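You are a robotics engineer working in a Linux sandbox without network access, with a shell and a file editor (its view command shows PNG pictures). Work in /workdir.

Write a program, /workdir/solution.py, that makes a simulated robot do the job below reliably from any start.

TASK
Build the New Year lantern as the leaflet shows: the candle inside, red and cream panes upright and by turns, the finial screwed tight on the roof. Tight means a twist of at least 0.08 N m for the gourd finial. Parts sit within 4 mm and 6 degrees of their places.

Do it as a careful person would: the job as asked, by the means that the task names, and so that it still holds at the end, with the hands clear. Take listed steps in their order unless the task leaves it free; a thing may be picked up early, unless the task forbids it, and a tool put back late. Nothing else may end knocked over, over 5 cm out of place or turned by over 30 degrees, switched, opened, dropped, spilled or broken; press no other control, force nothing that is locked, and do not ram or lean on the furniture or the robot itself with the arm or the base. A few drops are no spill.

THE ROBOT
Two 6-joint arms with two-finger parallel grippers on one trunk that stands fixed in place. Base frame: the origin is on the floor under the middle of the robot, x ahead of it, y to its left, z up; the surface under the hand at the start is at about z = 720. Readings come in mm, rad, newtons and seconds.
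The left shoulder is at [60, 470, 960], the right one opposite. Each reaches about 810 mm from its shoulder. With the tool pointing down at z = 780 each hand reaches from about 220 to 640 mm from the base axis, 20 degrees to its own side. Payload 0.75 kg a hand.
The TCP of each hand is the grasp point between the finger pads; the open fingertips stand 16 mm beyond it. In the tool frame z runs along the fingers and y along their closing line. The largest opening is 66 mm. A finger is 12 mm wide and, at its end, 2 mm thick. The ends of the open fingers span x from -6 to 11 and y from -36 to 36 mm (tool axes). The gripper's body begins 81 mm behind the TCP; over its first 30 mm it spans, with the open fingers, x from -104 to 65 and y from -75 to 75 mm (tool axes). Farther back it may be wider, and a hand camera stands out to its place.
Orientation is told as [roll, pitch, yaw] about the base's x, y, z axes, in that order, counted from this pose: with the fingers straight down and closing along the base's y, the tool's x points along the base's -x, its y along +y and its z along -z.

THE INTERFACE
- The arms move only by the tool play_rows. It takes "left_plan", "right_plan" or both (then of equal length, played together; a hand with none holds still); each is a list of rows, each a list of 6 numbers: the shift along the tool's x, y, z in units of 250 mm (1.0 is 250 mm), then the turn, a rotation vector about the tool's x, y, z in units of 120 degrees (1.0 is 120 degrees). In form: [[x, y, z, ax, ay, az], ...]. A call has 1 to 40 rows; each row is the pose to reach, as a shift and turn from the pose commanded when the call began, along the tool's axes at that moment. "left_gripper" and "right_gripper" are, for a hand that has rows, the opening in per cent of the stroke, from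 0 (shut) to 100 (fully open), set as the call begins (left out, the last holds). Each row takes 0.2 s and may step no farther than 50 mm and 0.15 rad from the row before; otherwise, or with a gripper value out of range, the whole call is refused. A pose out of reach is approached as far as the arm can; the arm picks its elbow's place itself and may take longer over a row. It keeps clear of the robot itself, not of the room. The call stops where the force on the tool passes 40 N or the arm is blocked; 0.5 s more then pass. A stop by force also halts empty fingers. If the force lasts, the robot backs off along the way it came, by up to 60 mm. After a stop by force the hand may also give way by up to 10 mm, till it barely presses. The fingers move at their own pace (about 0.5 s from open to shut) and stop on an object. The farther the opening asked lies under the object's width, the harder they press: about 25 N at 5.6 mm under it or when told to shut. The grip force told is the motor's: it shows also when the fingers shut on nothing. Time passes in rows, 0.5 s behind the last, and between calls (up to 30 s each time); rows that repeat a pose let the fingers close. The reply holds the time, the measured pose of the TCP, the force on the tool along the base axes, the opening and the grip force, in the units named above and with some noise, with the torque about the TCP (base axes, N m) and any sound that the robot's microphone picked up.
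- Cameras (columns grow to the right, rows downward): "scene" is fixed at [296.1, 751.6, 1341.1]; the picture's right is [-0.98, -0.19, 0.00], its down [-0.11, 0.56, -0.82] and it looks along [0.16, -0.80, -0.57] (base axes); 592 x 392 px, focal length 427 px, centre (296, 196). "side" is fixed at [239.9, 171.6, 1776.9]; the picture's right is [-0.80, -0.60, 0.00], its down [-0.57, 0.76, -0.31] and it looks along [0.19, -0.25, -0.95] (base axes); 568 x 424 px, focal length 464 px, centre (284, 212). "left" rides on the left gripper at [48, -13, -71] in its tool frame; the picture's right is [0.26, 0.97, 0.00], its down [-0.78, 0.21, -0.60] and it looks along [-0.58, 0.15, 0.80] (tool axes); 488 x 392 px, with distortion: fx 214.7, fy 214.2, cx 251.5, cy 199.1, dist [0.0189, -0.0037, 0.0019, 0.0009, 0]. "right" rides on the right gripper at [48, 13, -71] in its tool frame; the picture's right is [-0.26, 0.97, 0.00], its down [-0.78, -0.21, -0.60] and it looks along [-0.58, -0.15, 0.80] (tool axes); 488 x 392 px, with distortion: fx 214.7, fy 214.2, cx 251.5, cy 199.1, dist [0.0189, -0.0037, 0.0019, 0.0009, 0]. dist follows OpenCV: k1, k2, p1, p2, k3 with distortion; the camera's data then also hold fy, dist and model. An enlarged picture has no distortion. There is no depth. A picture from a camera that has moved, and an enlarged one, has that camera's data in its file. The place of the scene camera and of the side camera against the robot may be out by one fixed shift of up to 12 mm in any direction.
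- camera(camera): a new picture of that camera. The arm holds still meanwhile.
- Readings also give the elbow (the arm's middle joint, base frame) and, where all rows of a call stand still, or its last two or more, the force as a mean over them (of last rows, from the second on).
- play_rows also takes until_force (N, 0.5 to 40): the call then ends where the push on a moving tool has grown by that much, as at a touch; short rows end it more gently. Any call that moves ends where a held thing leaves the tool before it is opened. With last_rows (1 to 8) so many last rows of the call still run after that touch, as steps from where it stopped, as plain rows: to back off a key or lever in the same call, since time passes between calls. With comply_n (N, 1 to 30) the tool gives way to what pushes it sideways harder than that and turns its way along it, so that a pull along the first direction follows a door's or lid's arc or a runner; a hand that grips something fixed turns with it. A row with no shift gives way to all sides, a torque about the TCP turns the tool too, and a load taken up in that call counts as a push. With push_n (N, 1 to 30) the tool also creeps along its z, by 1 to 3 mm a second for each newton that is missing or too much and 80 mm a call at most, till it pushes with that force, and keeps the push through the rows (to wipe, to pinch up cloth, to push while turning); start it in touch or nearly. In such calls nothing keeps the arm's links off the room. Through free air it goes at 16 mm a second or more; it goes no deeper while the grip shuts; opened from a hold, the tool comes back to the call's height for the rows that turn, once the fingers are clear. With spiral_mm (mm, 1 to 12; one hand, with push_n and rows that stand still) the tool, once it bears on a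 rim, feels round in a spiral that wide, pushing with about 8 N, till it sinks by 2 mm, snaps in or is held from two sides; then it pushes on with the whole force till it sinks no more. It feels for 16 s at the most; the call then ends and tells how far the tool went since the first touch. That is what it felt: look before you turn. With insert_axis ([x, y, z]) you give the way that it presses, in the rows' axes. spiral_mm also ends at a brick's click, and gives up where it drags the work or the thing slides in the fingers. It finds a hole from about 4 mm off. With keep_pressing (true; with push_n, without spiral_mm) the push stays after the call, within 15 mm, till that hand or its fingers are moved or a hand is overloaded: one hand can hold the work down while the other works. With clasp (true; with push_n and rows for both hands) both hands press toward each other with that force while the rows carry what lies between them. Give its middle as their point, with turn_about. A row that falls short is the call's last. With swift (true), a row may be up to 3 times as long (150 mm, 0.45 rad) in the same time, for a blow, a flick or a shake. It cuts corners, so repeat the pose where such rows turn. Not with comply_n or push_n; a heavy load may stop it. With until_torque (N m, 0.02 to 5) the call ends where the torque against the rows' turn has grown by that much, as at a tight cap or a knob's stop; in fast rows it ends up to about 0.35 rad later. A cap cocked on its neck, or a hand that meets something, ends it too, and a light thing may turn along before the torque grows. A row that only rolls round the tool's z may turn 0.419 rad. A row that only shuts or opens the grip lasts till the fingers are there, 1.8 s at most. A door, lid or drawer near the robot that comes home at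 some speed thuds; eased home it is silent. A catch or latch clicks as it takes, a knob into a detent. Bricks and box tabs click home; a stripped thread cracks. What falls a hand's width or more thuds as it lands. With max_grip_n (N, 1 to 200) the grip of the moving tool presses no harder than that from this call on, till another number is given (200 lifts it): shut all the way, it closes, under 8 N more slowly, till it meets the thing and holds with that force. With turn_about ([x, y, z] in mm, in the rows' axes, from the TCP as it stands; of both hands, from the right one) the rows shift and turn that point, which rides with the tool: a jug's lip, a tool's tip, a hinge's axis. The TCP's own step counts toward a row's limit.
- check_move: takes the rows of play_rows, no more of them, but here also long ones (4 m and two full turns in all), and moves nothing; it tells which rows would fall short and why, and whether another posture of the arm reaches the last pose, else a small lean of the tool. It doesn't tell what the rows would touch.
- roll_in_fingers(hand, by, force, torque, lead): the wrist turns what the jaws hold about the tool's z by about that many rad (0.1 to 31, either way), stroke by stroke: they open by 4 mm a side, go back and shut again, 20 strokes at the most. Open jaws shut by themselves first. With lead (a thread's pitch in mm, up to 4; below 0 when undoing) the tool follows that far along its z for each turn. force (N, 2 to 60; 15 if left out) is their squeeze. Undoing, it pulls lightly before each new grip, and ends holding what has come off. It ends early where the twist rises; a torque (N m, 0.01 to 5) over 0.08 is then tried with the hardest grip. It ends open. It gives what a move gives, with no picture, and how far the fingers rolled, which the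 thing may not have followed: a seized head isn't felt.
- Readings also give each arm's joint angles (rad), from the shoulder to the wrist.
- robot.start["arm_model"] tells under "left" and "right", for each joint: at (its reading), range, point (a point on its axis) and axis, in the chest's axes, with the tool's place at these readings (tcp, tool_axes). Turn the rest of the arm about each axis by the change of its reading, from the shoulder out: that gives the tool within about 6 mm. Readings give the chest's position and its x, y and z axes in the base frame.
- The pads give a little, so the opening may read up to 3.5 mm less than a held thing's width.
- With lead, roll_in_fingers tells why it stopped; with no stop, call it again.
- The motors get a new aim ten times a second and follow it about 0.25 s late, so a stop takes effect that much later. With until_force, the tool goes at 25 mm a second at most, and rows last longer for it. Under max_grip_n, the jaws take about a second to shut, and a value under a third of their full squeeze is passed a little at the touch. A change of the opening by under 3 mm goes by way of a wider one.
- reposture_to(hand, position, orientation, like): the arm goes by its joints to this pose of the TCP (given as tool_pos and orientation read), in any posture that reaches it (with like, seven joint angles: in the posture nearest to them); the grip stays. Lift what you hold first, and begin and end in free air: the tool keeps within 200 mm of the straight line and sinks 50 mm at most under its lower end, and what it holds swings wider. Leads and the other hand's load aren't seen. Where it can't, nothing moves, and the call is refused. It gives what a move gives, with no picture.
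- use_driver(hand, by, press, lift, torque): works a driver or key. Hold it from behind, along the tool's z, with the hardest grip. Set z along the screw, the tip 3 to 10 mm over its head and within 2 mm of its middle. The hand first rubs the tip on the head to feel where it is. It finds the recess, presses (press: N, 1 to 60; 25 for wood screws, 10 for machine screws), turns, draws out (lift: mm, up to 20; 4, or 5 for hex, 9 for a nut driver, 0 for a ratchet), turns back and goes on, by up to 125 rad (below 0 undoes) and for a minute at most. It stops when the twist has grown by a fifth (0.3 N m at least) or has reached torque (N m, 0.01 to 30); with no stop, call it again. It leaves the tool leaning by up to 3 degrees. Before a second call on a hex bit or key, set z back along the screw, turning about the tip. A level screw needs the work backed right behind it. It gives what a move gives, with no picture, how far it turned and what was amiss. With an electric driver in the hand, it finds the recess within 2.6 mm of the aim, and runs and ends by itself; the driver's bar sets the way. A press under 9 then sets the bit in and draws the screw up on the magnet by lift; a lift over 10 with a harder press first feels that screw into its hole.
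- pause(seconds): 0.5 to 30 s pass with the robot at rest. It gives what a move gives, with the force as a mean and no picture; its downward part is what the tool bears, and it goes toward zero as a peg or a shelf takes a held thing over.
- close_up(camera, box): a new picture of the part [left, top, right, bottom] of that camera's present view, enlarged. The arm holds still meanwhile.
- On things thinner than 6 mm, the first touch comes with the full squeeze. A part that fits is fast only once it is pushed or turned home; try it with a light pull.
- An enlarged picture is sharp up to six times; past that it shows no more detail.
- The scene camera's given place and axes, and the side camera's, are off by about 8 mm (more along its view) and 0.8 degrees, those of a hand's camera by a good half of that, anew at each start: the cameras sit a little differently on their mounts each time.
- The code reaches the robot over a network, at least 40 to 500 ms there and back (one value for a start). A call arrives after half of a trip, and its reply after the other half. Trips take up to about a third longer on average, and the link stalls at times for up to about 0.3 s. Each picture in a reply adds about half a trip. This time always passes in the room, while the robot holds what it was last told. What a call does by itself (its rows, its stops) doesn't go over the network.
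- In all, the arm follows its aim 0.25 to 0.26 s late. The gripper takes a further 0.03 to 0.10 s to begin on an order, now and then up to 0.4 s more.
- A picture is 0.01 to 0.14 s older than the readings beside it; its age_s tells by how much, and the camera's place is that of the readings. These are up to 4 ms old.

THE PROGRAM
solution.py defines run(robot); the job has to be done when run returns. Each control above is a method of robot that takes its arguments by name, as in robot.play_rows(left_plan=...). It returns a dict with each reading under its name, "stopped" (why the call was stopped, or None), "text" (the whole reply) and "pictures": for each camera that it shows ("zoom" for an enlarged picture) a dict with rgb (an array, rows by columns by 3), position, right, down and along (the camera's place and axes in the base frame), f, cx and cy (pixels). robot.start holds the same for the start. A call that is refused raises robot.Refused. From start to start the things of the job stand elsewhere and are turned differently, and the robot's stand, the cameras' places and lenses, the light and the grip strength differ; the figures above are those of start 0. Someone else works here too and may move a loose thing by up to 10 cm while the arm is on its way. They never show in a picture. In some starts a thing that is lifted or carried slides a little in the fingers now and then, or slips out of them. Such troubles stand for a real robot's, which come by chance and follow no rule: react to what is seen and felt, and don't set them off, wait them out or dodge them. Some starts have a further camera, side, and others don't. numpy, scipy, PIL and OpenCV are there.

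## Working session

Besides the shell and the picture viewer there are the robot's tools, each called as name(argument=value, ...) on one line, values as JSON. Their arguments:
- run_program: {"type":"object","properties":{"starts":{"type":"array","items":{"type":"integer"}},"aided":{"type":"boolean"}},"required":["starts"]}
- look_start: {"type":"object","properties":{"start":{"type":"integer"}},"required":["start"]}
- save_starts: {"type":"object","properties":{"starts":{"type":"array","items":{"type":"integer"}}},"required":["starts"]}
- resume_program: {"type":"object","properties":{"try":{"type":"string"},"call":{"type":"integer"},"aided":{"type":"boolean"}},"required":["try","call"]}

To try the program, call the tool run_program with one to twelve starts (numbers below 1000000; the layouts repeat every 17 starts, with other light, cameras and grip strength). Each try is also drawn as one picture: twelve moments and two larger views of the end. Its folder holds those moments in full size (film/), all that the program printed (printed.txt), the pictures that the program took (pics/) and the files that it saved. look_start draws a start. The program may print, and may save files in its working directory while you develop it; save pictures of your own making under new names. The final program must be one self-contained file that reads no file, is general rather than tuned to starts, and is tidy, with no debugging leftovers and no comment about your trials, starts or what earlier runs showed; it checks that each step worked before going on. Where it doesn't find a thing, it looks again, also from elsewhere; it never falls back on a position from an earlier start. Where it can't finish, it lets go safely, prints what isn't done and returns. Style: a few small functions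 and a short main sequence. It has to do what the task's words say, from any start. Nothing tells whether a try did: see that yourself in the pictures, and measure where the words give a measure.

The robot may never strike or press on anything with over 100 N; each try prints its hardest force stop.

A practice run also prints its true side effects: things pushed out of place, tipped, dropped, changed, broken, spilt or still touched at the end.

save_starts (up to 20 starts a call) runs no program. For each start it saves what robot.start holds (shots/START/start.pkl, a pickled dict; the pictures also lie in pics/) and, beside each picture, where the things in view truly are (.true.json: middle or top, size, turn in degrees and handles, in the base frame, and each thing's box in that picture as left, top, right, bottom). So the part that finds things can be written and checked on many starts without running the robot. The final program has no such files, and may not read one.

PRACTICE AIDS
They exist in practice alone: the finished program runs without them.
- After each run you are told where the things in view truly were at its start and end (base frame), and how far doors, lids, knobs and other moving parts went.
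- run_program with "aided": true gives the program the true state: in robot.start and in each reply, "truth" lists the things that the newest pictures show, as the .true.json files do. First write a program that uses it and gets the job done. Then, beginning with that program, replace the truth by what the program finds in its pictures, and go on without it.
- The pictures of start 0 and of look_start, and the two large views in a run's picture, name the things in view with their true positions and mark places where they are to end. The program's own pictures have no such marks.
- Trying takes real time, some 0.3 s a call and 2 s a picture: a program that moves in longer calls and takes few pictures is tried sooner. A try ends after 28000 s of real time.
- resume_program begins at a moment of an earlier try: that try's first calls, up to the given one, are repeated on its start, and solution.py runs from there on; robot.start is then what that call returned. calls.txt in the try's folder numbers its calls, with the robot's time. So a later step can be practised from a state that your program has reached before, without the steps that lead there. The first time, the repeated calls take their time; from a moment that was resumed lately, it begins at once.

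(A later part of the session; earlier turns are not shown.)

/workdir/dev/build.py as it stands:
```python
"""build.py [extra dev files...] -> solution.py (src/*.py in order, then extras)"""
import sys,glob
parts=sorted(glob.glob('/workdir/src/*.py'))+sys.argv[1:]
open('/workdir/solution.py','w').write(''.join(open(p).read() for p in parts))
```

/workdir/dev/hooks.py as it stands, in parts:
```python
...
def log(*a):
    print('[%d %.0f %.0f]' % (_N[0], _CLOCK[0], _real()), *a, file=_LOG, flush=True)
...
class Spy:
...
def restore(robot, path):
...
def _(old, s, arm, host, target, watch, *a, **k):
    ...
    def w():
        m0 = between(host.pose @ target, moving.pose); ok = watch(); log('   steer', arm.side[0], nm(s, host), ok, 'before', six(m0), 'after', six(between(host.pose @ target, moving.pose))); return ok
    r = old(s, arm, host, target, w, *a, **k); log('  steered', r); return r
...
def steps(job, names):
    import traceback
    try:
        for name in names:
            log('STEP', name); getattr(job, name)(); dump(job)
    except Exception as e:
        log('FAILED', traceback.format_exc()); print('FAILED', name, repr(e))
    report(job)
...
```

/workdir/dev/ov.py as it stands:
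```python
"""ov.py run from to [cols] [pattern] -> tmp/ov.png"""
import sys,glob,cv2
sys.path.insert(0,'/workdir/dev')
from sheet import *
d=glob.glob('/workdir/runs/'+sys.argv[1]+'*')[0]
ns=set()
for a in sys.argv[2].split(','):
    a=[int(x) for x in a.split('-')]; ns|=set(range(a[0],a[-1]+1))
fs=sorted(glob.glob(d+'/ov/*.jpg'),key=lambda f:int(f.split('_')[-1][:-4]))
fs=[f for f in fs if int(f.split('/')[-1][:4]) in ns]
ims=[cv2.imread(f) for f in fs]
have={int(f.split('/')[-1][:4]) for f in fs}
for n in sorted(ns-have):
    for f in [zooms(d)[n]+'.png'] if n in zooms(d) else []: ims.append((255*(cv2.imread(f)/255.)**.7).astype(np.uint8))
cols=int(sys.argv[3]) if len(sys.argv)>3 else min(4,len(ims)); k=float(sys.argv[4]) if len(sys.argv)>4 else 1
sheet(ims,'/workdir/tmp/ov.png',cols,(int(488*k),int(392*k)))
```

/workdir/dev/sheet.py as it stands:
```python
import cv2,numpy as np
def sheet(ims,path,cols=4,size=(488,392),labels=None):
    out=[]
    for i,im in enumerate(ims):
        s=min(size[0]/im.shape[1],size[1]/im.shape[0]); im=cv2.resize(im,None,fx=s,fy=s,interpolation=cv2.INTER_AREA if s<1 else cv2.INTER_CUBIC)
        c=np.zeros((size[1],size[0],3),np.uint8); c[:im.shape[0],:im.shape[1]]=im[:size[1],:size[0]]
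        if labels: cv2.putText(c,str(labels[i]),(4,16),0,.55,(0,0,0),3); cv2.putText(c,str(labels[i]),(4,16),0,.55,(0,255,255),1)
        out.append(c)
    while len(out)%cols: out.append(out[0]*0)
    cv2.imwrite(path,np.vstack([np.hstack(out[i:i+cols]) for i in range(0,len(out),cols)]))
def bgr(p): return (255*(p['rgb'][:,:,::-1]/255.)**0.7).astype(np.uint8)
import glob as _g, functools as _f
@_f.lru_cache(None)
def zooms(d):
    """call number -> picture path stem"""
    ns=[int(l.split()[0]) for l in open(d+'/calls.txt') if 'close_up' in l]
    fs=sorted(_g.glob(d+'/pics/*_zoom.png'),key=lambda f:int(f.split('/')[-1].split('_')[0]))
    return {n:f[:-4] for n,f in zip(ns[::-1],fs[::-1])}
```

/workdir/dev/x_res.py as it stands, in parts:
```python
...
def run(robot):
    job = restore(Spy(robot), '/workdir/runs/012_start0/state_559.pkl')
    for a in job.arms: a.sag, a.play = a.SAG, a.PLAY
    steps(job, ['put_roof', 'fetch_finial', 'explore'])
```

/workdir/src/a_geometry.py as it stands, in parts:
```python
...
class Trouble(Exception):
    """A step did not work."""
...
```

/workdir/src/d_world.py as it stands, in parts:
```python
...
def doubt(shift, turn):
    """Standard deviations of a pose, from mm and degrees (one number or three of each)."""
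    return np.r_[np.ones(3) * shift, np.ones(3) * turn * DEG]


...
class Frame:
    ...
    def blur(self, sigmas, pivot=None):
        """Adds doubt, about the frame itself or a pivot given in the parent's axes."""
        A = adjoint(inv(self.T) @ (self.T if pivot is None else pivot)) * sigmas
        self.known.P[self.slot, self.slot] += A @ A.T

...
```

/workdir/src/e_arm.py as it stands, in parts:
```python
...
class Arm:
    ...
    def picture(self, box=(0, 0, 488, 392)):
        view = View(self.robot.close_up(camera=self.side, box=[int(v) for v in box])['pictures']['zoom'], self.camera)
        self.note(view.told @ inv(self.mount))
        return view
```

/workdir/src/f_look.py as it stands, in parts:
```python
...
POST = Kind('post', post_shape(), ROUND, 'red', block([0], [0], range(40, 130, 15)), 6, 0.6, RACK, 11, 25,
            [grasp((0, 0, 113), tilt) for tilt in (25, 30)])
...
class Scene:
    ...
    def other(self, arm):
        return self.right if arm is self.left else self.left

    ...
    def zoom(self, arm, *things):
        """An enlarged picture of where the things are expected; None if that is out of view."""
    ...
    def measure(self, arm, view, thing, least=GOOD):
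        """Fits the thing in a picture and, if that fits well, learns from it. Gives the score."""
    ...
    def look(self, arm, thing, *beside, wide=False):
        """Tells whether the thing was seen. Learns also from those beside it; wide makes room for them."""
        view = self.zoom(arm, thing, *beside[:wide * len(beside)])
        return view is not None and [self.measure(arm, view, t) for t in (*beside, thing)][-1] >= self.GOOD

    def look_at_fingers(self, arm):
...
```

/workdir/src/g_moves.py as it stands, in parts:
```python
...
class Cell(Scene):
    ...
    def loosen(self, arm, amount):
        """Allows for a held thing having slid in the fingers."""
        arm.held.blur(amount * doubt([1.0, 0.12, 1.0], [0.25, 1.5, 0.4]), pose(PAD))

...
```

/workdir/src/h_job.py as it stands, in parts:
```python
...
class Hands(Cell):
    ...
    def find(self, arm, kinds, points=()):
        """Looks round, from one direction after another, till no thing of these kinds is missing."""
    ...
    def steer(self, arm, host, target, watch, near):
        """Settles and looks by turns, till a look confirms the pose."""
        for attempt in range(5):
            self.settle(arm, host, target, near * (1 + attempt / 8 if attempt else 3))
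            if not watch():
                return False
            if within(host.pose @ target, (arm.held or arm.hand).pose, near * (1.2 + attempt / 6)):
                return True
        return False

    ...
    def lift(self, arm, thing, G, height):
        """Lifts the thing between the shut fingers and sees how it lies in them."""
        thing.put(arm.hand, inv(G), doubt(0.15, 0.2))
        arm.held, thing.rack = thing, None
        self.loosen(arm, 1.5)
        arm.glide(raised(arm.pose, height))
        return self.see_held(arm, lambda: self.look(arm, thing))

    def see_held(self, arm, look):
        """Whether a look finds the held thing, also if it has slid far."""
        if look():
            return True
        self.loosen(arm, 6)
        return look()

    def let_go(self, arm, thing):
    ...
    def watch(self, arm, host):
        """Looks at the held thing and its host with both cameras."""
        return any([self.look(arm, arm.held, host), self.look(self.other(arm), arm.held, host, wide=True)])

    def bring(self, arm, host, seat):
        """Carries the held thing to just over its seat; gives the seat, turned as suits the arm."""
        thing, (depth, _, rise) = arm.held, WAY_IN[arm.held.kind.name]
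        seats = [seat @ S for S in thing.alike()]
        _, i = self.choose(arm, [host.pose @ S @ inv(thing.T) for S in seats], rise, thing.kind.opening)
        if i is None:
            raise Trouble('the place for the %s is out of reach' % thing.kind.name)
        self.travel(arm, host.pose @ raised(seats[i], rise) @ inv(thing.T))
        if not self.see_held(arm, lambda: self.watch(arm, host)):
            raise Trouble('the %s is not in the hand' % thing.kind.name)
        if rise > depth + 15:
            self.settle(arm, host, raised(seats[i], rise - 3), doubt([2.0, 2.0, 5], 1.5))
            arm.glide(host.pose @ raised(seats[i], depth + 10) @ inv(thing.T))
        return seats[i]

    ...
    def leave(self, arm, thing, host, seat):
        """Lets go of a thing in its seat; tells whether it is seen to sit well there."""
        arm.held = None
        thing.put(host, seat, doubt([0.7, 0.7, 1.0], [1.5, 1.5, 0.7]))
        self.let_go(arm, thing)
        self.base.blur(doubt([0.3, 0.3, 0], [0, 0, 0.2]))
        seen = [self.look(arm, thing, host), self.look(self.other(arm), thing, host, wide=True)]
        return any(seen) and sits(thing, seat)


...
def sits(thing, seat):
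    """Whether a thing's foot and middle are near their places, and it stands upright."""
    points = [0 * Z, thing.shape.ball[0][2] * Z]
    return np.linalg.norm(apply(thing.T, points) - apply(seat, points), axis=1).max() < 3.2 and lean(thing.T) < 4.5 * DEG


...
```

View /workdir/runs/013_start0/film.png

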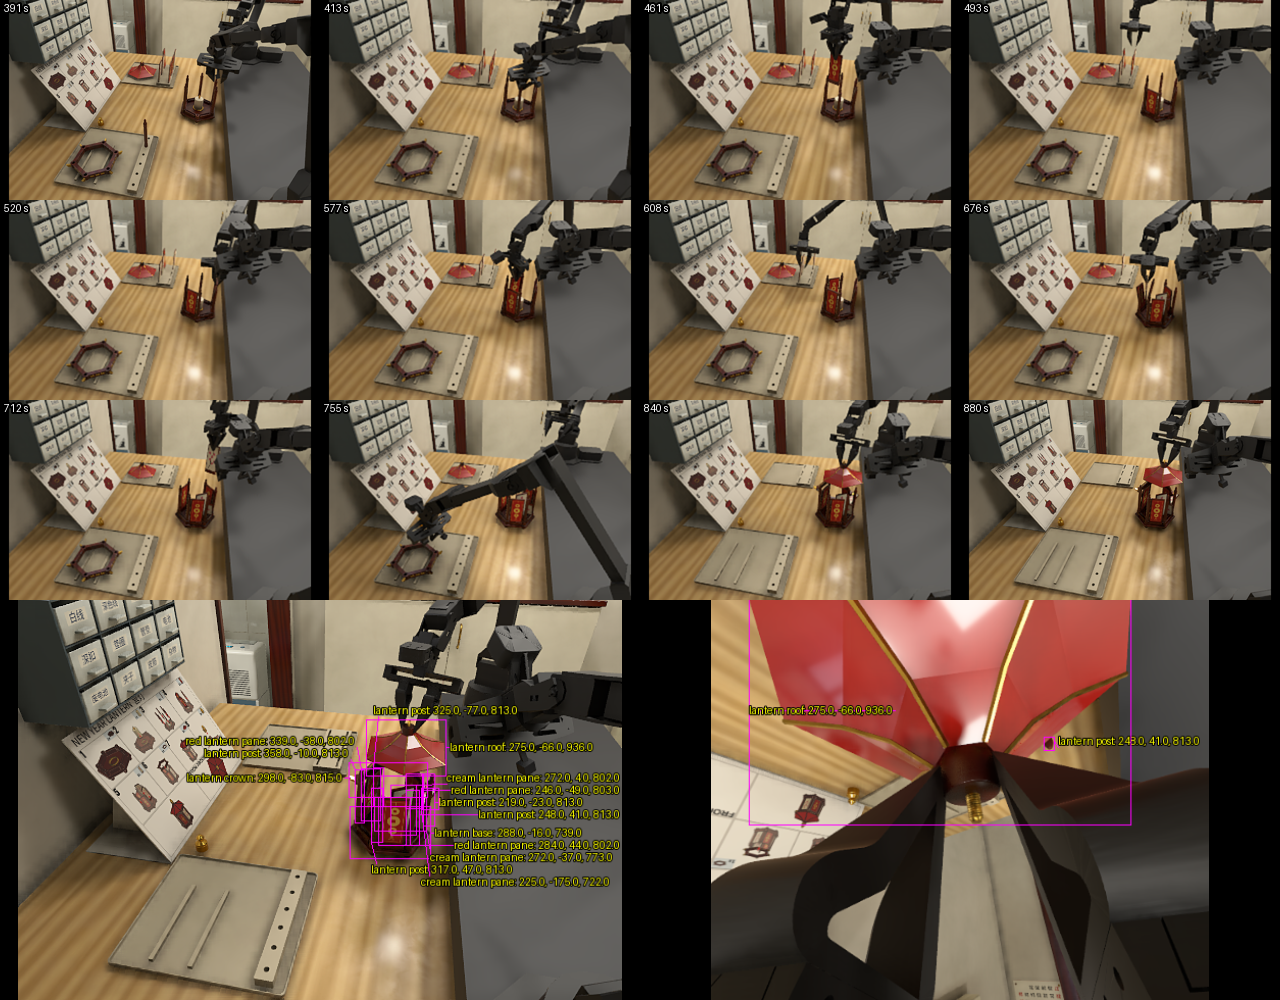

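```bash
cd /workdir; cat > dev/ed.py <<'EOF'
def sub(path, old, new):
    s=open(path).read(); assert s.count(old)==1,(path,old,s.count(old)); open(path,'w').write(s.replace(old,new))
EOF
python3 - <<'EOF'
exec(open('dev/ed.py').read())
sub('src/f_look.py','''        """Tells whether the thing was seen. Learns also from those beside it; wide makes room for them."""
        view = self.zoom(arm, thing, *beside[:wide * len(beside)])
        return view is not None and [self.measure(arm, view, t) for t in (*beside, thing)][-1] >= self.GOOD
''','''        """Lists which are seen, of a thing and those beside it; wide makes room for them in the picture."""
        view = self.zoom(arm, thing, *beside[:wide * len(beside)])
        return [t for t in (*beside, thing) if view and self.measure(arm, view, t) >= self.GOOD]
''')
J='src/h_job.py'
sub(J,'''        return self.see_held(arm, lambda: self.look(arm, thing))

    def see_held(self, arm, look):
        """Whether a look finds the held thing, also if it has slid far."""
        if look():
            return True
        self.loosen(arm, 6)
        return look()
''','''        return self.see_held(arm)

    def see_held(self, arm):
        """Whether a look finds the held thing, also if it has slid far."""
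        if self.look(arm, arm.held):
            return True
        self.loosen(arm, 6)
        return bool(self.look(arm, arm.held))
''')
sub(J,'''        self.see_held(arm, lambda: self.look(arm, thing))
''','''        self.see_held(arm)
''')
sub(J,'''        """Looks at the held thing and its host with both cameras."""
        return any([self.look(arm, arm.held, host), self.look(self.other(arm), arm.held, host, wide=True)])
''','''        """Finds the held thing and its host with both cameras, casting about more widely if need be."""
        for _ in range(3):
            seen = self.look(arm, arm.held, host) + self.look(self.other(arm), arm.held, host, wide=True)
            if arm.held not in seen:
                self.loosen(arm, 5)
            elif host not in seen:
                self.base.blur(doubt([6, 6, 0], [0, 0, 3]))
            else:
                return True
        raise Trouble('the %s is not where it should be' % (host if arm.held in seen else arm.held).kind.name)
''')
sub(J,'''        if not self.see_held(arm, lambda: self.watch(arm, host)):
            raise Trouble('the %s is not in the hand' % thing.kind.name)
''','''        self.watch(arm, host)
''')
sub(J,'''            self.see_held(arm, lambda: self.watch(arm, host))
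''','''            self.watch(arm, host)
''')
sub(J,'''        seen = [self.look(arm, thing, host), self.look(self.other(arm), thing, host, wide=True)]
        return any(seen) and sits(thing, seat)
''','''        seen = self.look(arm, thing, host) + self.look(self.other(arm), thing, host, wide=True)
        return thing in seen and sits(thing, seat)
''')
sub('dev/hooks.py',"ok = watch(); log(","ok = bool(watch()); log(")
sub('dev/x_res.py','''    job = restore(Spy(robot), '/workdir/runs/012_start0/state_559.pkl')
    for a in job.arms: a.sag, a.play = a.SAG, a.PLAY
    steps(job, ['put_roof', 'fetch_finial', 'explore'])''','''    job = restore(Spy(robot), '/workdir/runs/011_start0/state_341.pkl')
    for a in job.arms: a.sag, a.play = a.SAG, a.PLAY
    job.things[7].found = False
    job.find(job.left, [POST])
    steps(job, ['put_posts', 'put_crown', 'put_roof', 'fetch_finial', 'explore'])''')
sub('dev/t_plan.py',"    return True\nScene.look","    return [t,*a]\nScene.look")
EOF
python3 dev/build.py dev/hooks.py dev/x_res.py; timeout 550 python3 dev/t_plan.py 0 2>&1 | tail -12
```

```text
0 ok rows 2960 cpu 6
```

resume_program(try="011_start0", call=341, aided=true)

```text
start 0: the program ran to its end; ended at 1013 s after 152 calls; force stops 0; side effects: none; picture: runs/014_start0/film.png
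truly, at the start (base frame, mm): lantern base middle [535.0, -50.0, 739.0], turned -90.0 degrees; lantern post middle [450.0, 365.0, 798.0], turned -90.0 degrees; lantern post middle [450.0, 325.0, 798.0], turned -90.0 degrees; lantern post middle [450.0, 285.0, 798.0], turned -90.0 degrees; lantern post middle [450.0, 245.0, 798.0], turned -90.0 degrees; lantern post middle [450.0, 205.0, 798.0], turned -90.0 degrees; lantern post middle [450.0, 165.0, 798.0], turned -90.0 degrees; lantern crown middle [605.0, 295.0, 742.0], turned -90.0 degrees; battery candle middle [520.0, 170.0, 761.0], turned -90.0 degrees; red lantern pane middle [442.0, -283.0, 787.0], turned -90.0 degrees; cream lantern pane middle [442.0, -447.0, 787.0], turned -90.0 degrees; red lantern pane middle [442.0, -365.0, 787.0], turned -90.0 degrees; cream lantern pane middle [495.0, -283.0, 787.0], turned -90.0 degrees; red lantern pane middle [501.0, -447.0, 787.0], turned -90.0 degrees; cream lantern pane middle [495.0, -365.0, 787.0], turned -90.0 degrees; lantern roof middle [616.0, -365.0, 765.0], turned -90.0 degrees
truly, at the end (base frame, mm): lantern base middle [277.0, -64.0, 739.0], turned -90.0 degrees; lantern post middle [216.0, -29.0, 813.0], turned -105.0 degrees; lantern post middle [338.0, -30.0, 813.0], turned 162.0 degrees; lantern post middle [216.0, -98.0, 813.0], turned 135.0 degrees; lantern post middle [337.0, -100.0, 813.0], turned 164.0 degrees; lantern post middle [277.0, 6.0, 813.0], turned -106.0 degrees; lantern post middle [276.0, -134.0, 813.0], turned -166.0 degrees; lantern crown middle [276.0, -65.0, 877.0], turned -151.0 degrees; battery candle middle [277.0, -64.0, 776.0], turned -60.0 degrees; red lantern pane middle [441.0, -283.0, 787.0], turned -90.0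 degrees; cream lantern pane middle [441.0, -447.0, 787.0], turned -90.0 degrees; red lantern pane middle [441.0, -365.0, 787.0], turned -90.0 degrees; cream lantern pane middle [494.0, -283.0, 787.0], turned -90.0 degrees; red lantern pane middle [502.0, -447.0, 787.0], turned -90.0 degrees; cream lantern pane middle [494.0, -365.0, 787.0], turned -90.0 degrees; lantern roof middle [276.0, -65.0, 918.0], turned -31.0 degrees
```

```bash
cd /workdir; grep -v "    measure\|     move" runs/014_start0/log.txt | cut -c1-420 | tail -120
```

```text
[415 529 239]  guesses left finial 3 [0.48 0.42 0.23]
[416 529 241]   confirm finial [667.5 112.5 723. ] True 0.61 [666.84 112.96 722.29]
[416 529 241]   plan l finial16 cost 1.34 tilt 44 q [-0.53  1.34  0.75  0.01  0.29 -0.02]
[417 534 249]   travel l [663. 115. 794.] err [-0.6  1.6  0.4] [-0.2 -0.   0. ] q [-0.53  1.22  0.78 -0.03  0.33 -0.03] cpu 0.0
[420 538 258]    steer l finial16 True before [-0.7  0.4 -0.3] [0.2 0.1 0. ] after [-1.4  0.7 -1. ] [-0.1 -0.2  0.2]
[420 538 258]   steered True
[421 540 261]   grip l 0 width 24.1 force 25.3 moved [ 0.2 -0.6 -0.1] [ 0.2 -0.  -0.1]
[423 543 270]   lifted finial16 True pad in thing [ 0.04  0.05 12.89] lean 1.4
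[425 561 308]   travel l [440. -55. 782.] err [ 1.8  1.5 -0. ] [-0.1  0.3  0.1] q [-0.79  1.17  0.94 -1.01  0.61  1.47] cpu 1.0
[429 567 321]   grip l 42 width 42.2 force 0.1 moved [-1.5 -0.3  0. ] [-0.1 -0.4  0.1]
[430 570 325] STATE saved 430
[430 570 325] STEP explore
[432 581 342]   travel l [ 180.  151. 1092.] err [-0.1  0.6 -0.3] [ 0.1 -0.1  0. ] q [-1.22 -0.37  2.   -0.01  0.63 -0.05] cpu 0.2
[432 581 342]   plan r finial16 cost 0.57 tilt 0 q [ 0.82  1.22  0.79 -0.    1.13  0.56]
[433 589 355]   travel r [440. -60. 792.] err [ 0.5 -0.3 -1.9] [-0.   0.1 -0.1] q [ 0.82  1.12  0.8  -0.02  1.26  0.47] cpu 0.1
[436 593 362]    steer r finial16 True before [ 1.2 -0.7  3.2] [0.1 0.1 0. ] after [ 1.9 -0.7  2.8] [-0.2  0.3  0.1]
[438 594 367]    steer r finial16 True before [ 0.4 -0.3  0.1] [0.1 0.1 0. ] after [ 0.7 -0.3  0.1] [-0.   0.5  0.1]
[438 594 367]   steered True
[439 596 370]   grip r 0 width 22.9 force 24.8 moved [-2.1  0.7 -0.4] [-0.2 -0.5  0. ]
[441 599 378]   lifted finial16 True pad in thing [-0.86 -3.42  9.88] lean 2.3
[442 606 394]   travel r [277. -59. 994.] err [-1.4 -0.5  1.3] [ 0.  -0.2  0.2] q [ 1.08  0.59  1.06 -0.02  1.55 -0.05] cpu 0.3
[447 609 408]    steer r roof15 True before [0.9 1.2 0.4] [ 0.1 -0.1  0.1] after [0.1 0.5 0.5] [ 0.1 -0.   0. ]
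[447 609 408]   steered True
[447 609 408] STATE saved 447
[448 612 414] down 0 [ 1.1  0.3 -1.3] [-0.3 -0.1  0. ]
[450 612 419]    seen [ 0.1 -0.1 -1.3] [-0.2  0.2 -0. ]
[451 614 425] down -3 [ 1.1  1.2 -1.3] [ 0.3 -0.2 -0.1]
[453 614 430]    seen [-0.1  0.3 -1.4] [-0.1  0.1 -0.2]
[454 617 438] down -6 [ 1.2  1.1 -2. ] [ 0.5 -0.2 -0.1]
[456 617 442]    seen [ 0.5  0.1 -1.8] [ 0.1  0.1 -0.1]
[457 706 612] STOPPED roll_in_fingers the twist at the wrist rose to the torque asked for
[457 706 612]    text: fingers rolled: 2.635
[457 706 612]    text: strokes: 5
[457 706 612]    text: stopped: the twist at the wrist rose to the torque asked for
[457 706 612] ROLL clock: 705.7 | left_tool_pos: [178.0, 148.0, 1104.2] | left_orientation: [-0.082, -0.888, -1.115] | left_ft_force: [0.5, 0.0, 0.0] | left_mean force: [0.24, -0.06, 0.08] | left_wrist_torque: [0.01, -0.02, -0.02] | left_grip_width: 65.9 | left_finger_force: 0.0 | left_joint angles: [1.218, -0.571, 0.0, 2.19, 0.005, 0.632, 0.059] | left_elbow: [21.0, 575.0, 1244.9] | right_tool_pos: [279.9, -69.4, 96
[460 706 620] FINIAL on roof [-0.17 -0.29 75.23] lean 0.2 hand [-1.84  0.17 88.75] q [ 1.07  0.58  1.16 -0.01  1.43  3.  ] base yaw 30.8
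[460 706 620]       TRUE lantern base [277.0, -63.0, 739.0] yaw -90.0 tilt 0 [720.0, 758.0]
[460 706 620]       TRUE lantern crown [277.0, -63.0, 877.0] yaw -150.0 tilt 0 [868.0, 886.0]
[460 706 620]       TRUE lantern roof [277.0, -63.0, 918.0] yaw -30.0 tilt 0 [877.0, 958.0]
[461 742 704] STOPPED roll_in_fingers the arm has no room for the strokes
[461 742 704]    text: fingers rolled: 0.035
[461 742 704]    text: strokes: 3
[461 742 704]    text: stopped: the arm has no room for the strokes
[461 742 704] ROLL clock: 742.5 | left_tool_pos: [178.0, 148.0, 1104.3] | left_orientation: [-0.082, -0.888, -1.115] | left_ft_force: [0.3, 0.0, 0.3] | left_mean force: [-0.03, 0.03, -0.19] | left_wrist_torque: [0.0, 0.0, -0.01] | left_grip_width: 65.9 | left_finger_force: 0.1 | left_joint angles: [1.218, -0.571, 0.0, 2.19, 0.005, 0.632, 0.059] | left_elbow: [21.0, 575.0, 1244.9] | right_tool_pos: [279.1, -70.4, 969.
[464 742 716] FINIAL on roof [-0.17 -0.2  75.35] lean 1.6 hand [-3.16  0.57 92.25] q [ 1.07  0.58  1.15 -0.    1.46  2.98] base yaw 30.3
[464 742 716]       TRUE lantern base [277.0, -63.0, 739.0] yaw -90.0 tilt 0 [720.0, 758.0]
[464 742 716]       TRUE lantern crown [276.0, -62.0, 877.0] yaw -151.0 tilt 0 [868.0, 886.0]
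[464 742 716]       TRUE lantern roof [276.0, -62.0, 918.0] yaw -33.0 tilt 0 [877.0, 958.0]
[465 777 790] STOPPED roll_in_fingers the arm has no room for the strokes
[465 777 790]    text: fingers rolled: 0.035
[465 777 790]    text: strokes: 3
[465 777 790]    text: stopped: the arm has no room for the strokes
[465 777 790] ROLL clock: 777.3 | left_tool_pos: [178.0, 148.0, 1104.3] | left_orientation: [-0.082, -0.888, -1.115] | left_ft_force: [-0.5, 0.5, 0.4] | left_wrist_torque: [-0.04, 0.01, -0.04] | left_grip_width: 65.9 | left_finger_force: 0.0 | left_joint angles: [1.218, -0.572, 0.0, 2.19, 0.005, 0.632, 0.059] | left_elbow: [21.0, 575.0, 1244.9] | right_tool_pos: [279.7, -71.4, 971.2] | right_orientation: [-0.021, -0.
[468 777 800] FINIAL on roof [-0.17 -0.22 75.28] lean 0.2 hand [-3.59 -0.28 93.87] q [ 1.06  0.58  1.14 -0.    1.47  2.71] base yaw 30.8
[468 777 800]       TRUE lantern base [277.0, -63.0, 739.0] yaw -90.0 tilt 0 [720.0, 758.0]
[468 777 800]       TRUE lantern crown [276.0, -63.0, 877.0] yaw -150.0 tilt 0 [868.0, 886.0]
[468 777 800]       TRUE lantern roof [276.0, -63.0, 918.0] yaw -31.0 tilt 0 [877.0, 958.0]
[469 824 890] STOPPED roll_in_fingers the arm has no room for the strokes
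[469 824 890]    text: fingers rolled: 2.199
[469 824 890]    text: strokes: 5
[469 824 890]    text: stopped: the arm has no room for the strokes
[469 824 890] ROLL clock: 823.9 | left_tool_pos: [178.0, 148.0, 1104.3] | left_orientation: [-0.082, -0.888, -1.115] | left_ft_force: [-0.7, 0.5, -1.0] | left_wrist_torque: [-0.03, -0.01, -0.01] | left_grip_width: 65.9 | left_finger_force: 0.1 | left_joint angles: [1.218, -0.572, 0.0, 2.19, 0.005, 0.632, 0.058] | left_elbow: [21.0, 575.0, 1244.9] | right_tool_pos: [279.6, -70.5, 973.3] | right_orientation: [-0.01, -0
[472 824 898] FINIAL on roof [-0.37 -0.21 74.99] lean 1.4 hand [-1.21 -0.56 96.4 ] q [1.06 0.58 1.14 0.   1.47 2.99] base yaw 30.2
[472 824 898]       TRUE lantern base [277.0, -64.0, 739.0] yaw -91.0 tilt 0 [720.0, 758.0]
[472 824 898]       TRUE lantern crown [276.0, -64.0, 877.0] yaw -152.0 tilt 0 [868.0, 886.0]
[472 824 898]       TRUE lantern roof [276.0, -65.0, 918.0] yaw -32.0 tilt 0 [877.0, 958.0]
[473 863 972] STOPPED roll_in_fingers the arm has no room for the strokes
[473 863 972]    text: fingers rolled: 1.623
[473 863 972]    text: strokes: 4
[473 863 972]    text: stopped: the arm has no room for the strokes
[473 863 972] ROLL clock: 862.8 | left_tool_pos: [178.0, 148.0, 1104.3] | left_orientation: [-0.082, -0.888, -1.115] | left_ft_force: [-0.6, 0.6, -0.7] | left_wrist_torque: [0.0, -0.01, 0.01] | left_grip_width: 65.9 | left_finger_force: 0.1 | left_joint angles: [1.218, -0.572, 0.0, 2.19, 0.005, 0.632, 0.058] | left_elbow: [21.0, 575.0, 1244.9] | right_tool_pos: [280.2, -69.8, 974.5] | right_orientation: [-0.023, -0.0
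[476 863 980] FINIAL on roof [-0.27 -0.17 74.81] lean 1.3 hand [ 0.21 -0.87 97.42] q [1.06 0.58 1.14 0.01 1.47 2.65] base yaw 30.5
[476 863 980]       TRUE lantern base [277.0, -64.0, 739.0] yaw -90.0 tilt 0 [720.0, 758.0]
[476 863 980]       TRUE lantern crown [276.0, -65.0, 877.0] yaw -152.0 tilt 0 [868.0, 886.0]
[476 863 980]       TRUE lantern roof [276.0, -65.0, 918.0] yaw -32.0 tilt 0 [877.0, 958.0]
[477 900 1065] STOPPED roll_in_fingers the arm has no room for the strokes
[477 900 1065]    text: fingers rolled: 0.716
[477 900 1065]    text: strokes: 3
[477 900 1065]    text: stopped: the arm has no room for the strokes
[477 900 1065] ROLL clock: 899.7 | left_tool_pos: [178.0, 148.0, 1104.3] | left_orientation: [-0.082, -0.889, -1.117] | left_ft_force: [0.3, -0.1, -0.9] | left_mean force: [-0.14, -0.12, 0.06] | left_wrist_torque: [0.01, -0.01, 0.01] | left_grip_width: 65.9 | left_finger_force: 0.1 | left_joint angles: [1.218, -0.572, 0.0, 2.19, 0.005, 0.632, 0.058] | left_elbow: [21.0, 575.0, 1244.9] | right_tool_pos: [278.9, -70.8,
[480 900 1076] FINIAL on roof [-0.34 -0.22 74.59] lean 1.7 hand [-2.1  -0.09 98.45] q [1.07 0.58 1.13 0.   1.48 2.99] base yaw 30.9
[480 900 1076]       TRUE lantern base [277.0, -64.0, 739.0] yaw -90.0 tilt 0 [720.0, 758.0]
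[480 900 1076]       TRUE lantern crown [276.0, -64.0, 877.0] yaw -150.0 tilt 0 [868.0, 886.0]
[480 900 1076]       TRUE lantern roof [276.0, -64.0, 918.0] yaw -30.0 tilt 0 [877.0, 958.0]
[481 967 1192]    text: fingers rolled: 3.491
[481 967 1192]    text: strokes: 6
[481 967 1192] ROLL clock: 966.9 | left_tool_pos: [178.0, 148.0, 1104.3] | left_orientation: [-0.082, -0.889, -1.117] | left_ft_force: [0.3, 0.4, 0.0] | left_mean force: [0.15, -0.04, 0.07] | left_wrist_torque: [-0.05, 0.0, -0.01] | left_grip_width: 65.9 | left_finger_force: 0.0 | left_joint angles: [1.218, -0.572, 0.0, 2.19, 0.005, 0.632, 0.058] | left_elbow: [21.0, 575.0, 1244.9] | right_tool_pos: [279.7, -71.3, 97
[484 967 1198] FINIAL on roof [-0.19 -0.2  74.07] lean 0.2 hand [ -0.78  -0.36 101.39] q [1.06 0.58 1.12 0.01 1.49 2.58] base yaw 30.8
[484 967 1198]       TRUE lantern base [277.0, -64.0, 739.0] yaw -90.0 tilt 0 [720.0, 758.0]
[484 967 1198]       TRUE lantern crown [276.0, -65.0, 877.0] yaw -151.0 tilt 0 [868.0, 886.0]
[484 967 1198]       TRUE lantern roof [276.0, -66.0, 918.0] yaw -31.0 tilt 0 [877.0, 958.0]
[485 998 1249] STOPPED roll_in_fingers the arm has no room for the strokes
[485 998 1249]    text: fingers rolled: 0.733
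[485 998 1249]    text: strokes: 3
[485 998 1249]    text: stopped: the arm has no room for the strokes
[485 998 1249] ROLL clock: 997.6 | left_tool_pos: [178.0, 148.0, 1104.3] | left_orientation: [-0.082, -0.889, -1.117] | left_ft_force: [0.7, 0.4, -0.3] | left_wrist_torque: [0.0, 0.01, 0.0] | left_grip_width: 65.9 | left_finger_force: 0.0 | left_joint angles: [1.218, -0.572, 0.0, 2.19, 0.005, 0.632, 0.058] | left_elbow: [21.0, 575.0, 1244.9] | right_tool_pos: [279.1, -72.8, 979.3] | right_orientation: [-0.033, -0.047
[488 998 1255] FINIAL on roof [ 0.04 -0.28 74.12] lean 0.1 hand [ -1.02  -0.95 102.4 ] q [1.06 0.58 1.12 0.01 1.5  2.75] base yaw 30.9
[488 998 1255]       TRUE lantern base [277.0, -64.0, 739.0] yaw -90.0 tilt 0 [720.0, 758.0]
[488 998 1255]       TRUE lantern crown [276.0, -66.0, 877.0] yaw -152.0 tilt 0 [868.0, 886.0]
[488 998 1255]       TRUE lantern roof [275.0, -66.0, 918.0] yaw -32.0 tilt 0 [877.0, 958.0]
[490 1002 1259]   grip r 42 width 41.8 force 0.0 moved [-0.2  0.7 -0.1] [ 0.   0.1 -0. ]
[492 1012 1269]   travel r [ 300. -380. 1030.] err [-0.1  0.9 -0.5] [0.1 0.1 0.2] q [ 0.36 -0.43  2.1  -0.03  1.07 -0.08] cpu 0.1
[493 1012 1270] STATE saved 493
[493 1012 1270]    thing base0 [275.7 -61.8 745.7] foot 719.9 yaw 30.9 lean 0.2
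[493 1012 1270]    thing candle1 [276.  -62.4 777.9] foot 741.4 yaw 30.9 lean 0.2
[493 1012 1270]    thing post2 [335.8 -26.  813.3] foot 741.3 yaw -104.2 lean 0.4
[493 1012 1270]    thing post3 [215.9 -97.3 814.2] foot 742.2 yaw -134.1 lean 0.1
[493 1012 1270]    thing post4 [214.9 -27.4 813.6] foot 741.6 yaw -44.0 lean 0.1
[493 1012 1270]    thing post5 [ 276.9 -131.6  814. ] foot 742.0 yaw -74.1 lean 0.6
[493 1012 1270]    thing post6 [336.9 -95.5 813.5] foot 741.5 yaw -104.2 lean 0.3
[493 1012 1270]    thing post7 [274.8   8.1 813.7] foot 741.7 yaw -29.1 lean 0.4
[493 1012 1270]    thing red pane8 [ 445.2 -358.9  787. ] foot 725.1 yaw 0.8 lean 2.3
[493 1012 1270]    thing red pane9 [ 443.6 -277.3  787.5] foot 725.5 yaw 0.5 lean 2.4
[493 1012 1270]    thing red pane10 [ 506.  -439.9  786.9] foot 725.0 yaw 1.3 lean 4.3
[493 1012 1270]    thing cream pane11 [ 446.5 -440.7  787.9] foot 726.0 yaw 0.9 lean 2.7
[493 1012 1270]    thing cream pane12 [ 497.5 -358.3  787.3] foot 725.3 yaw 0.7 lean 1.8
[493 1012 1270]    thing cream pane13 [ 496.3 -276.7  787. ] foot 725.0 yaw 0.3 lean 1.6
[493 1012 1270]    thing crown14 [276.3 -60.8 877.5] foot 868.5 yaw -29.3 lean 0.2
[493 1012 1270]    thing roof15 [275.1 -63.1 918.3] foot 877.8 yaw 89.7 lean 0.3
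[493 1012 1270]    thing finial16 [275.8 -62.9 970.7] foot 951.9 yaw -15.6 lean 0.3
```

View /workdir/runs/014_start0/film.png

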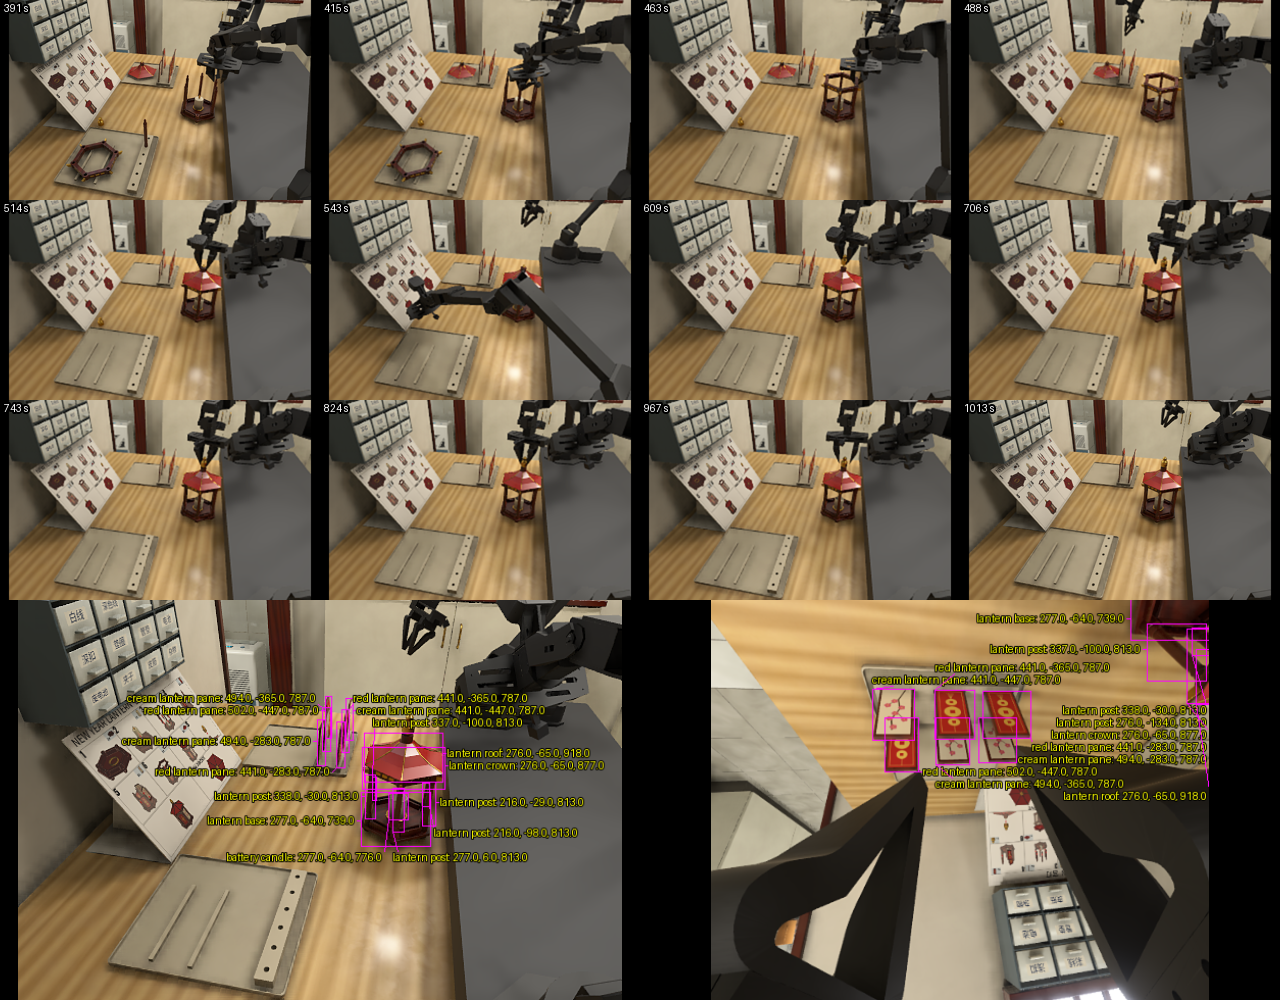

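```bash
cd /workdir; grep -v "    measure\|     move" runs/014_start0/log.txt | cut -c1-200 | head -62; grep "ROLL" runs/014_start0/log.txt | sed 's/.*right_tool_pos/right_tool_pos/' | cut -c1-900 | head -8; python3 dev/ov.py 014 440-441,446-447,455-456,458-459,486-487 6 0.7
```

```text
[342 396 9]   travel l [ 325.  339. 1023.] err [-0.3 -0.1 -0.5] [0.  0.  0.1] q [-0.46 -0.29  2.02 -0.03  0.93 -0.04] cpu 0.0
[342 396 9] STATE saved 342
[343 396 10]  guesses left post 11 [0.81 0.75 0.65 0.48 0.48 0.4  0.26 0.2 ]
[344 396 12]   confirm post [445.  212.5 726. ] True 0.84 [442.92 212.86 728.23]
[344 396 12] STEP put_posts
[344 396 12] FIT post7
[344 396 12]   plan l post7 cost 0.24 tilt 25 q [-0.6   0.5   1.78  0.05  0.42 -0.12]
[345 401 17]   travel l [442. 215. 908.] err [-0.5  1.  -0.5] [-0.1  0.2 -0.1] q [-0.6   0.38  1.72 -0.01  0.56 -0.11] cpu 0.0
[348 404 22]    steer l post7 True before [-1.5  0.3 -0.9] [-0.1 -0.2 -0.1] after [-1.5  0.5 -2. ] [-0.1 -0.2 -0. ]
[350 406 25]    steer l post7 True before [0.8 0.6 0.3] [-0.   0.  -0.1] after [ 0.9  0.6 -0.2] [-0.1  0.  -0.1]
[350 406 25]   steered True
[351 408 28]   grip l 0 width 11.1 force 24.8 moved [0. 0. 0.] [ 0.1 -0.  -0. ]
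[353 411 35]   lifted post7 True pad in thing [ -0.84   0.6  113.09] lean 0.8
[354 415 40]   travel l [275.  13. 896.] err [-0.7  0.5 -0.1] [-0.2  0.1 -0. ] q [-1.15  0.54  1.52  0.03  0.62 -0.17] cpu 0.1
[359 417 47]    steer l base0 True before [0.6 0.  0.4] [ 0.1 -0.  -0.1] after [ 1.3 -0.   0.4] [ 0.2 -0.1 -0.1]
[362 419 52]    steer l base0 True before [ 0.3 -0.6 -0.3] [-0.   0.  -0.1] after [ 1.  -0.1 -0.3] [ 0.1 -0.1 -0. ]
[362 419 52]   steered True
[364 424 60]   pressed True [ 0.6 -0.5  0.9] [-0.1  0.  -0. ] force [1.0, -0.5, -1.8]
[364 424 60]   release at [ 0.6 -0.5  0.9] [-0.1  0.  -0. ]
[365 426 62]   grip l 25 width 25.2 force 0.0 moved [-0.2  0.3 -0. ] [-0.1 -0.1  0.2]
[368 429 68]   left True [ 0.1 -0.3  0.9] [-0.2  0.   0. ] middle [ 0.13 -0.13  0.92]
[368 429 68] FITTED post7 at [275.89  10.45 813.79] in host [34.76 60.34 21.92] off 0.4 lean 0.2
[368 429 68]       TRUE lantern post [278.0, 7.0, 813.0] yaw -104.0 tilt 0 [741.0, 885.0]
[368 429 68]       TRUE lantern base [277.0, -63.0, 739.0] yaw -90.0 tilt 0 [720.0, 758.0]
[368 429 68] STATE saved 368
[368 429 68] STATE saved 368
[368 429 68] STEP put_crown
[369 432 71]   travel r [ 165. -257. 1018.] err [0.9 1.3 0.3] [0.1 0.1 0.2] q [ 1.18 -0.76  2.44 -0.14  0.66  0.08] cpu 0.0
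[369 432 71] FIT crown14
[369 432 71]   plan l crown14 cost 0.18 tilt 22 q [-0.39  0.98  1.29 -0.12  0.5   0.21]
[370 440 76]   travel l [572. 249. 786.] err [-0.7 -0.4 -0.4] [0.1 0.2 0.2] q [-0.39  0.91  1.29 -0.15  0.54  0.19] cpu 0.1
[373 442 82]    steer l crown14 True before [ 0.8  0.2 -0.1] [-0.   0.3 -0. ] after [ 0.5  0.3 -0.3] [-0.1  0.5  0.1]
[373 442 82]   steered True
[374 444 83]   grip l 0 width 11.1 force 25.0 moved [-0.1  0.1 -0.5] [ 0.1 -0.  -0. ]
[376 447 88]   lifted crown14 True pad in thing [-50.65 -33.45  10.05] lean 0.8
[377 455 97]   travel l [216. -63. 921.] err [ 1.8  1.2 -0.6] [-0.2  0.1 -0.1] q [-1.24  0.68  1.17 -0.19  0.88  0.38] cpu 0.2
[382 458 108]    steer l base0 True before [-0.4 -0.2 -0.2] [ 0.1  0.1 -0.1] after [ 0.2 -0.   0.1] [ 0.1 -0.  -0.1]
[382 458 108]   steered True
[384 463 118]   pressed True [-0.7  0.9  0.9] [ 0.1 -0.  -0.2] force [1.2, -2.7, 0.0]
[384 463 118]   release at [-0.7  0.9  0.9] [ 0.1 -0.  -0.2]
[385 465 121]   grip l 28 width 28.1 force 0.0 moved [-0.1  0.3 -0.2] [ 0.2 -0.1  0. ]
[388 467 129]   left True [-0.1  0.6  0.7] [-0.  -0.  -0.3] middle [-0.09  0.65  0.72]
[388 467 129] FITTED crown14 at [277.01 -58.9  877.7 ] in host [  0.52   0.4  148.72] off 0.7 lean 0.0
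[388 467 129]       TRUE lantern crown [278.0, -62.0, 877.0] yaw -150.0 tilt 0 [868.0, 886.0]
[388 467 129]       TRUE lantern base [277.0, -63.0, 739.0] yaw -90.0 tilt 0 [720.0, 758.0]
[388 467 129] STATE saved 388
[388 467 129] STATE saved 388
[388 467 129] STEP put_roof
[389 474 139]   travel l [ 180.  151. 1042.] err [-0.5  1.9 -0.4] [-0.3  0.1 -0. ] q [-1.22 -0.34  2.15  0.02  0.45 -0.09] cpu 0.1
[389 474 139] FIT roof15
[389 474 139]   plan r roof15 cost 0.05 tilt 15 q [ 0.2   0.98  1.07 -0.01  0.83  0.01]
[390 482 150]   travel r [ 620. -356.  841.] err [ 1.4  0.9 -0.1] [0.  0.2 0. ] q [ 0.2   0.91  1.06 -0.03  0.95 -0.07] cpu 0.1
[392 487 157]   travel r [ 490. -376.  977.] err [-1.   0.  -0.7] [ 0.1 -0.3  0.1] q [ 0.21  0.23  1.68 -0.04  0.82 -0.06] cpu 0.0
[392 487 157] STATE saved 392
[393 487 159]  guesses right roof 23 [0.54 0.41 0.31 0.27 0.27 0.26 0.25 0.25]
[394 487 163]   confirm roof [ 590.  -362.5  725. ] True 0.80 [ 589.99 -361.77  725.08]
[394 487 163]   plan r roof15 cost 0.04 tilt 5 q [ 0.2   0.99  1.02 -0.    1.04  0.01]
[395 492 170]   travel r [ 593. -361.  841.] err [ 0.8  0.2 -0.2] [-0.1 -0.   0.1] q [ 0.2   0.92  1.   -0.02  1.16 -0.07] cpu 0.0
[398 495 177]    steer r roof15 True before [1.1 0.4 0.7] [-0.1  0.2 -0.2] after [1.8 0.3 0.4] [-0.1  0.2 -0.2]
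[398 495 177]   steered True
[399 497 180]   grip r 0 width 22.9 force 24.7 moved [-0.7 -0.1  0.1] [ 0. -0.  0.]
[401 500 186]   lifted roof15 True pad in thing [-1.52  0.64 62.64] lean 0.4
right_tool_pos: [279.9, -69.4, 966.3] | right_orientation: [0.005, -0.033, -1.922] | right_ft_force: [1.4, 2.4, 3.4] | right_mean force: [0.63, 0.54, 2.89] | right_wrist_torque: [-0.03, 0.1, 0.35] | right_grip_width: 65.9 | right_finger_force: 0.0 | right_joint angles: [1.073, 0.384, 0.0, 1.354, -0.01, 1.436, 2.997] | right_elbow: [139.9, -323.1, 1215.9] | chest position: [0.1, 0.0, 960.1] | chest axes: [[1.0, 0.0, 0.0], [0.0, 1.0, 0.0], [0.0, 0.0, 1.0]] | fingers rolled: 2.635 | strokes: 5 | stopped: the twist at the wrist rose to the torque asked for {'stopped': 'the twist at the wrist rose to the torque asked for', 'clock': 705.7, 'fingers rolled': 2.635, 'strokes': 5}
right_tool_pos: [279.1, -70.4, 969.7] | right_orientation: [-0.005, -0.044, -1.913] | right_ft_force: [-4.1, -8.7, 0.9] | right_mean force: [-3.4, -6.59, 1.24] | right_wrist_torque: [0.25, -0.11, -0.02] | right_grip_width: 23.7 | right_finger_force: 15.2 | right_joint angles: [1.07, 0.386, 0.0, 1.34, -0.002, 1.459, 2.981] | right_elbow: [141.0, -322.9, 1215.8] | chest position: [0.1, 0.0, 960.1] | chest axes: [[1.0, 0.0, 0.0], [0.0, 1.0, 0.0], [0.0, 0.0, 1.0]] | fingers rolled: 0.035 | strokes: 3 | stopped: the arm has no room for the strokes {'stopped': 'the arm has no room for the strokes', 'clock': 742.5, 'fingers rolled': 0.035, 'strokes': 3}
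right_tool_pos: [279.7, -71.4, 971.2] | right_orientation: [-0.021, -0.042, -1.642] | right_ft_force: [3.1, 5.9, 4.0] | right_wrist_torque: [-0.13, 0.11, -0.02] | right_grip_width: 22.9 | right_finger_force: 14.7 | right_joint angles: [1.066, 0.384, 0.0, 1.337, 0.002, 1.468, 2.709] | right_elbow: [141.0, -322.9, 1215.8] | chest position: [0.1, 0.0, 960.1] | chest axes: [[1.0, 0.0, 0.0], [0.0, 1.0, 0.0], [0.0, 0.0, 1.0]] | fingers rolled: 0.035 | strokes: 3 | stopped: the arm has no room for the strokes {'stopped': 'the arm has no room for the strokes', 'clock': 777.3, 'fingers rolled': 0.035, 'strokes': 3}
right_tool_pos: [279.6, -70.5, 973.3] | right_orientation: [-0.01, -0.042, -1.92] | right_ft_force: [-1.0, -0.1, -0.5] | right_wrist_torque: [0.05, -0.23, 0.1] | right_grip_width: 24.1 | right_finger_force: 12.8 | right_joint angles: [1.066, 0.384, 0.0, 1.33, 0.005, 1.47, 2.985] | right_elbow: [141.0, -322.9, 1215.8] | chest position: [0.1, 0.0, 960.1] | chest axes: [[1.0, 0.0, 0.0], [0.0, 1.0, 0.0], [0.0, 0.0, 1.0]] | fingers rolled: 2.199 | strokes: 5 | stopped: the arm has no room for the strokes {'stopped': 'the arm has no room for the strokes', 'clock': 823.9, 'fingers rolled': 2.199, 'strokes': 5}
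right_tool_pos: [280.2, -69.8, 974.5] | right_orientation: [-0.023, -0.033, -1.581] | right_ft_force: [-0.7, -1.5, -0.2] | right_wrist_torque: [0.21, -0.12, 0.05] | right_grip_width: 24.4 | right_finger_force: 14.6 | right_joint angles: [1.065, 0.384, 0.0, 1.326, 0.005, 1.47, 2.646] | right_elbow: [141.0, -324.0, 1216.1] | chest position: [0.1, 0.0, 960.1] | chest axes: [[1.0, 0.0, 0.0], [0.0, 1.0, 0.0], [0.0, 0.0, 1.0]] | fingers rolled: 1.623 | strokes: 4 | stopped: the arm has no room for the strokes {'stopped': 'the arm has no room for the strokes', 'clock': 862.8, 'fingers rolled': 1.623, 'strokes': 4}
right_tool_pos: [278.9, -70.8, 975.8] | right_orientation: [-0.01, -0.046, -1.92] | right_ft_force: [-0.8, -1.9, -0.9] | right_mean force: [-0.5, -1.85, -0.05] | right_wrist_torque: [-0.11, 0.17, 0.03] | right_grip_width: 24.1 | right_finger_force: 14.4 | right_joint angles: [1.066, 0.382, 0.0, 1.325, 0.003, 1.48, 2.986] | right_elbow: [141.1, -323.0, 1216.1] | chest position: [0.1, 0.0, 960.1] | chest axes: [[1.0, 0.0, 0.0], [0.0, 1.0, 0.0], [0.0, 0.0, 1.0]] | fingers rolled: 0.716 | strokes: 3 | stopped: the arm has no room for the strokes {'stopped': 'the arm has no room for the strokes', 'clock': 899.7, 'fingers rolled': 0.716, 'strokes': 3}
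right_tool_pos: [279.7, -71.3, 978.5] | right_orientation: [-0.034, -0.037, -1.518] | right_ft_force: [-0.5, -1.6, -1.0] | right_mean force: [-0.62, -1.61, -0.85] | right_wrist_torque: [0.17, -0.22, 0.02] | right_grip_width: 38.5 | right_finger_force: 0.1 | right_joint angles: [1.063, 0.384, 0.0, 1.314, 0.01, 1.494, 2.58] | right_elbow: [141.2, -324.1, 1215.9] | chest position: [0.1, 0.0, 960.1] | chest axes: [[1.0, 0.0, 0.0], [0.0, 1.0, 0.0], [0.0, 0.0, 1.0]] | fingers rolled: 3.491 | strokes: 6 {'stopped': None, 'clock': 966.9, 'fingers rolled': 3.491, 'strokes': 6}
right_tool_pos: [279.1, -72.8, 979.3] | right_orientation: [-0.033, -0.047, -1.684] | right_ft_force: [-5.4, -8.8, 0.1] | right_wrist_torque: [0.25, -0.12, 0.08] | right_grip_width: 24.1 | right_finger_force: 14.5 | right_joint angles: [1.061, 0.382, 0.0, 1.312, 0.014, 1.503, 2.744] | right_elbow: [142.1, -323.9, 1216.0] | chest position: [0.1, 0.0, 960.1] | chest axes: [[1.0, 0.0, 0.0], [0.0, 1.0, 0.0], [0.0, 0.0, 1.0]] | fingers rolled: 0.733 | strokes: 3 | stopped: the arm has no room for the strokes {'stopped': 'the arm has no room for the strokes', 'clock': 997.6, 'fingers rolled': 0.733, 'strokes': 3}
```

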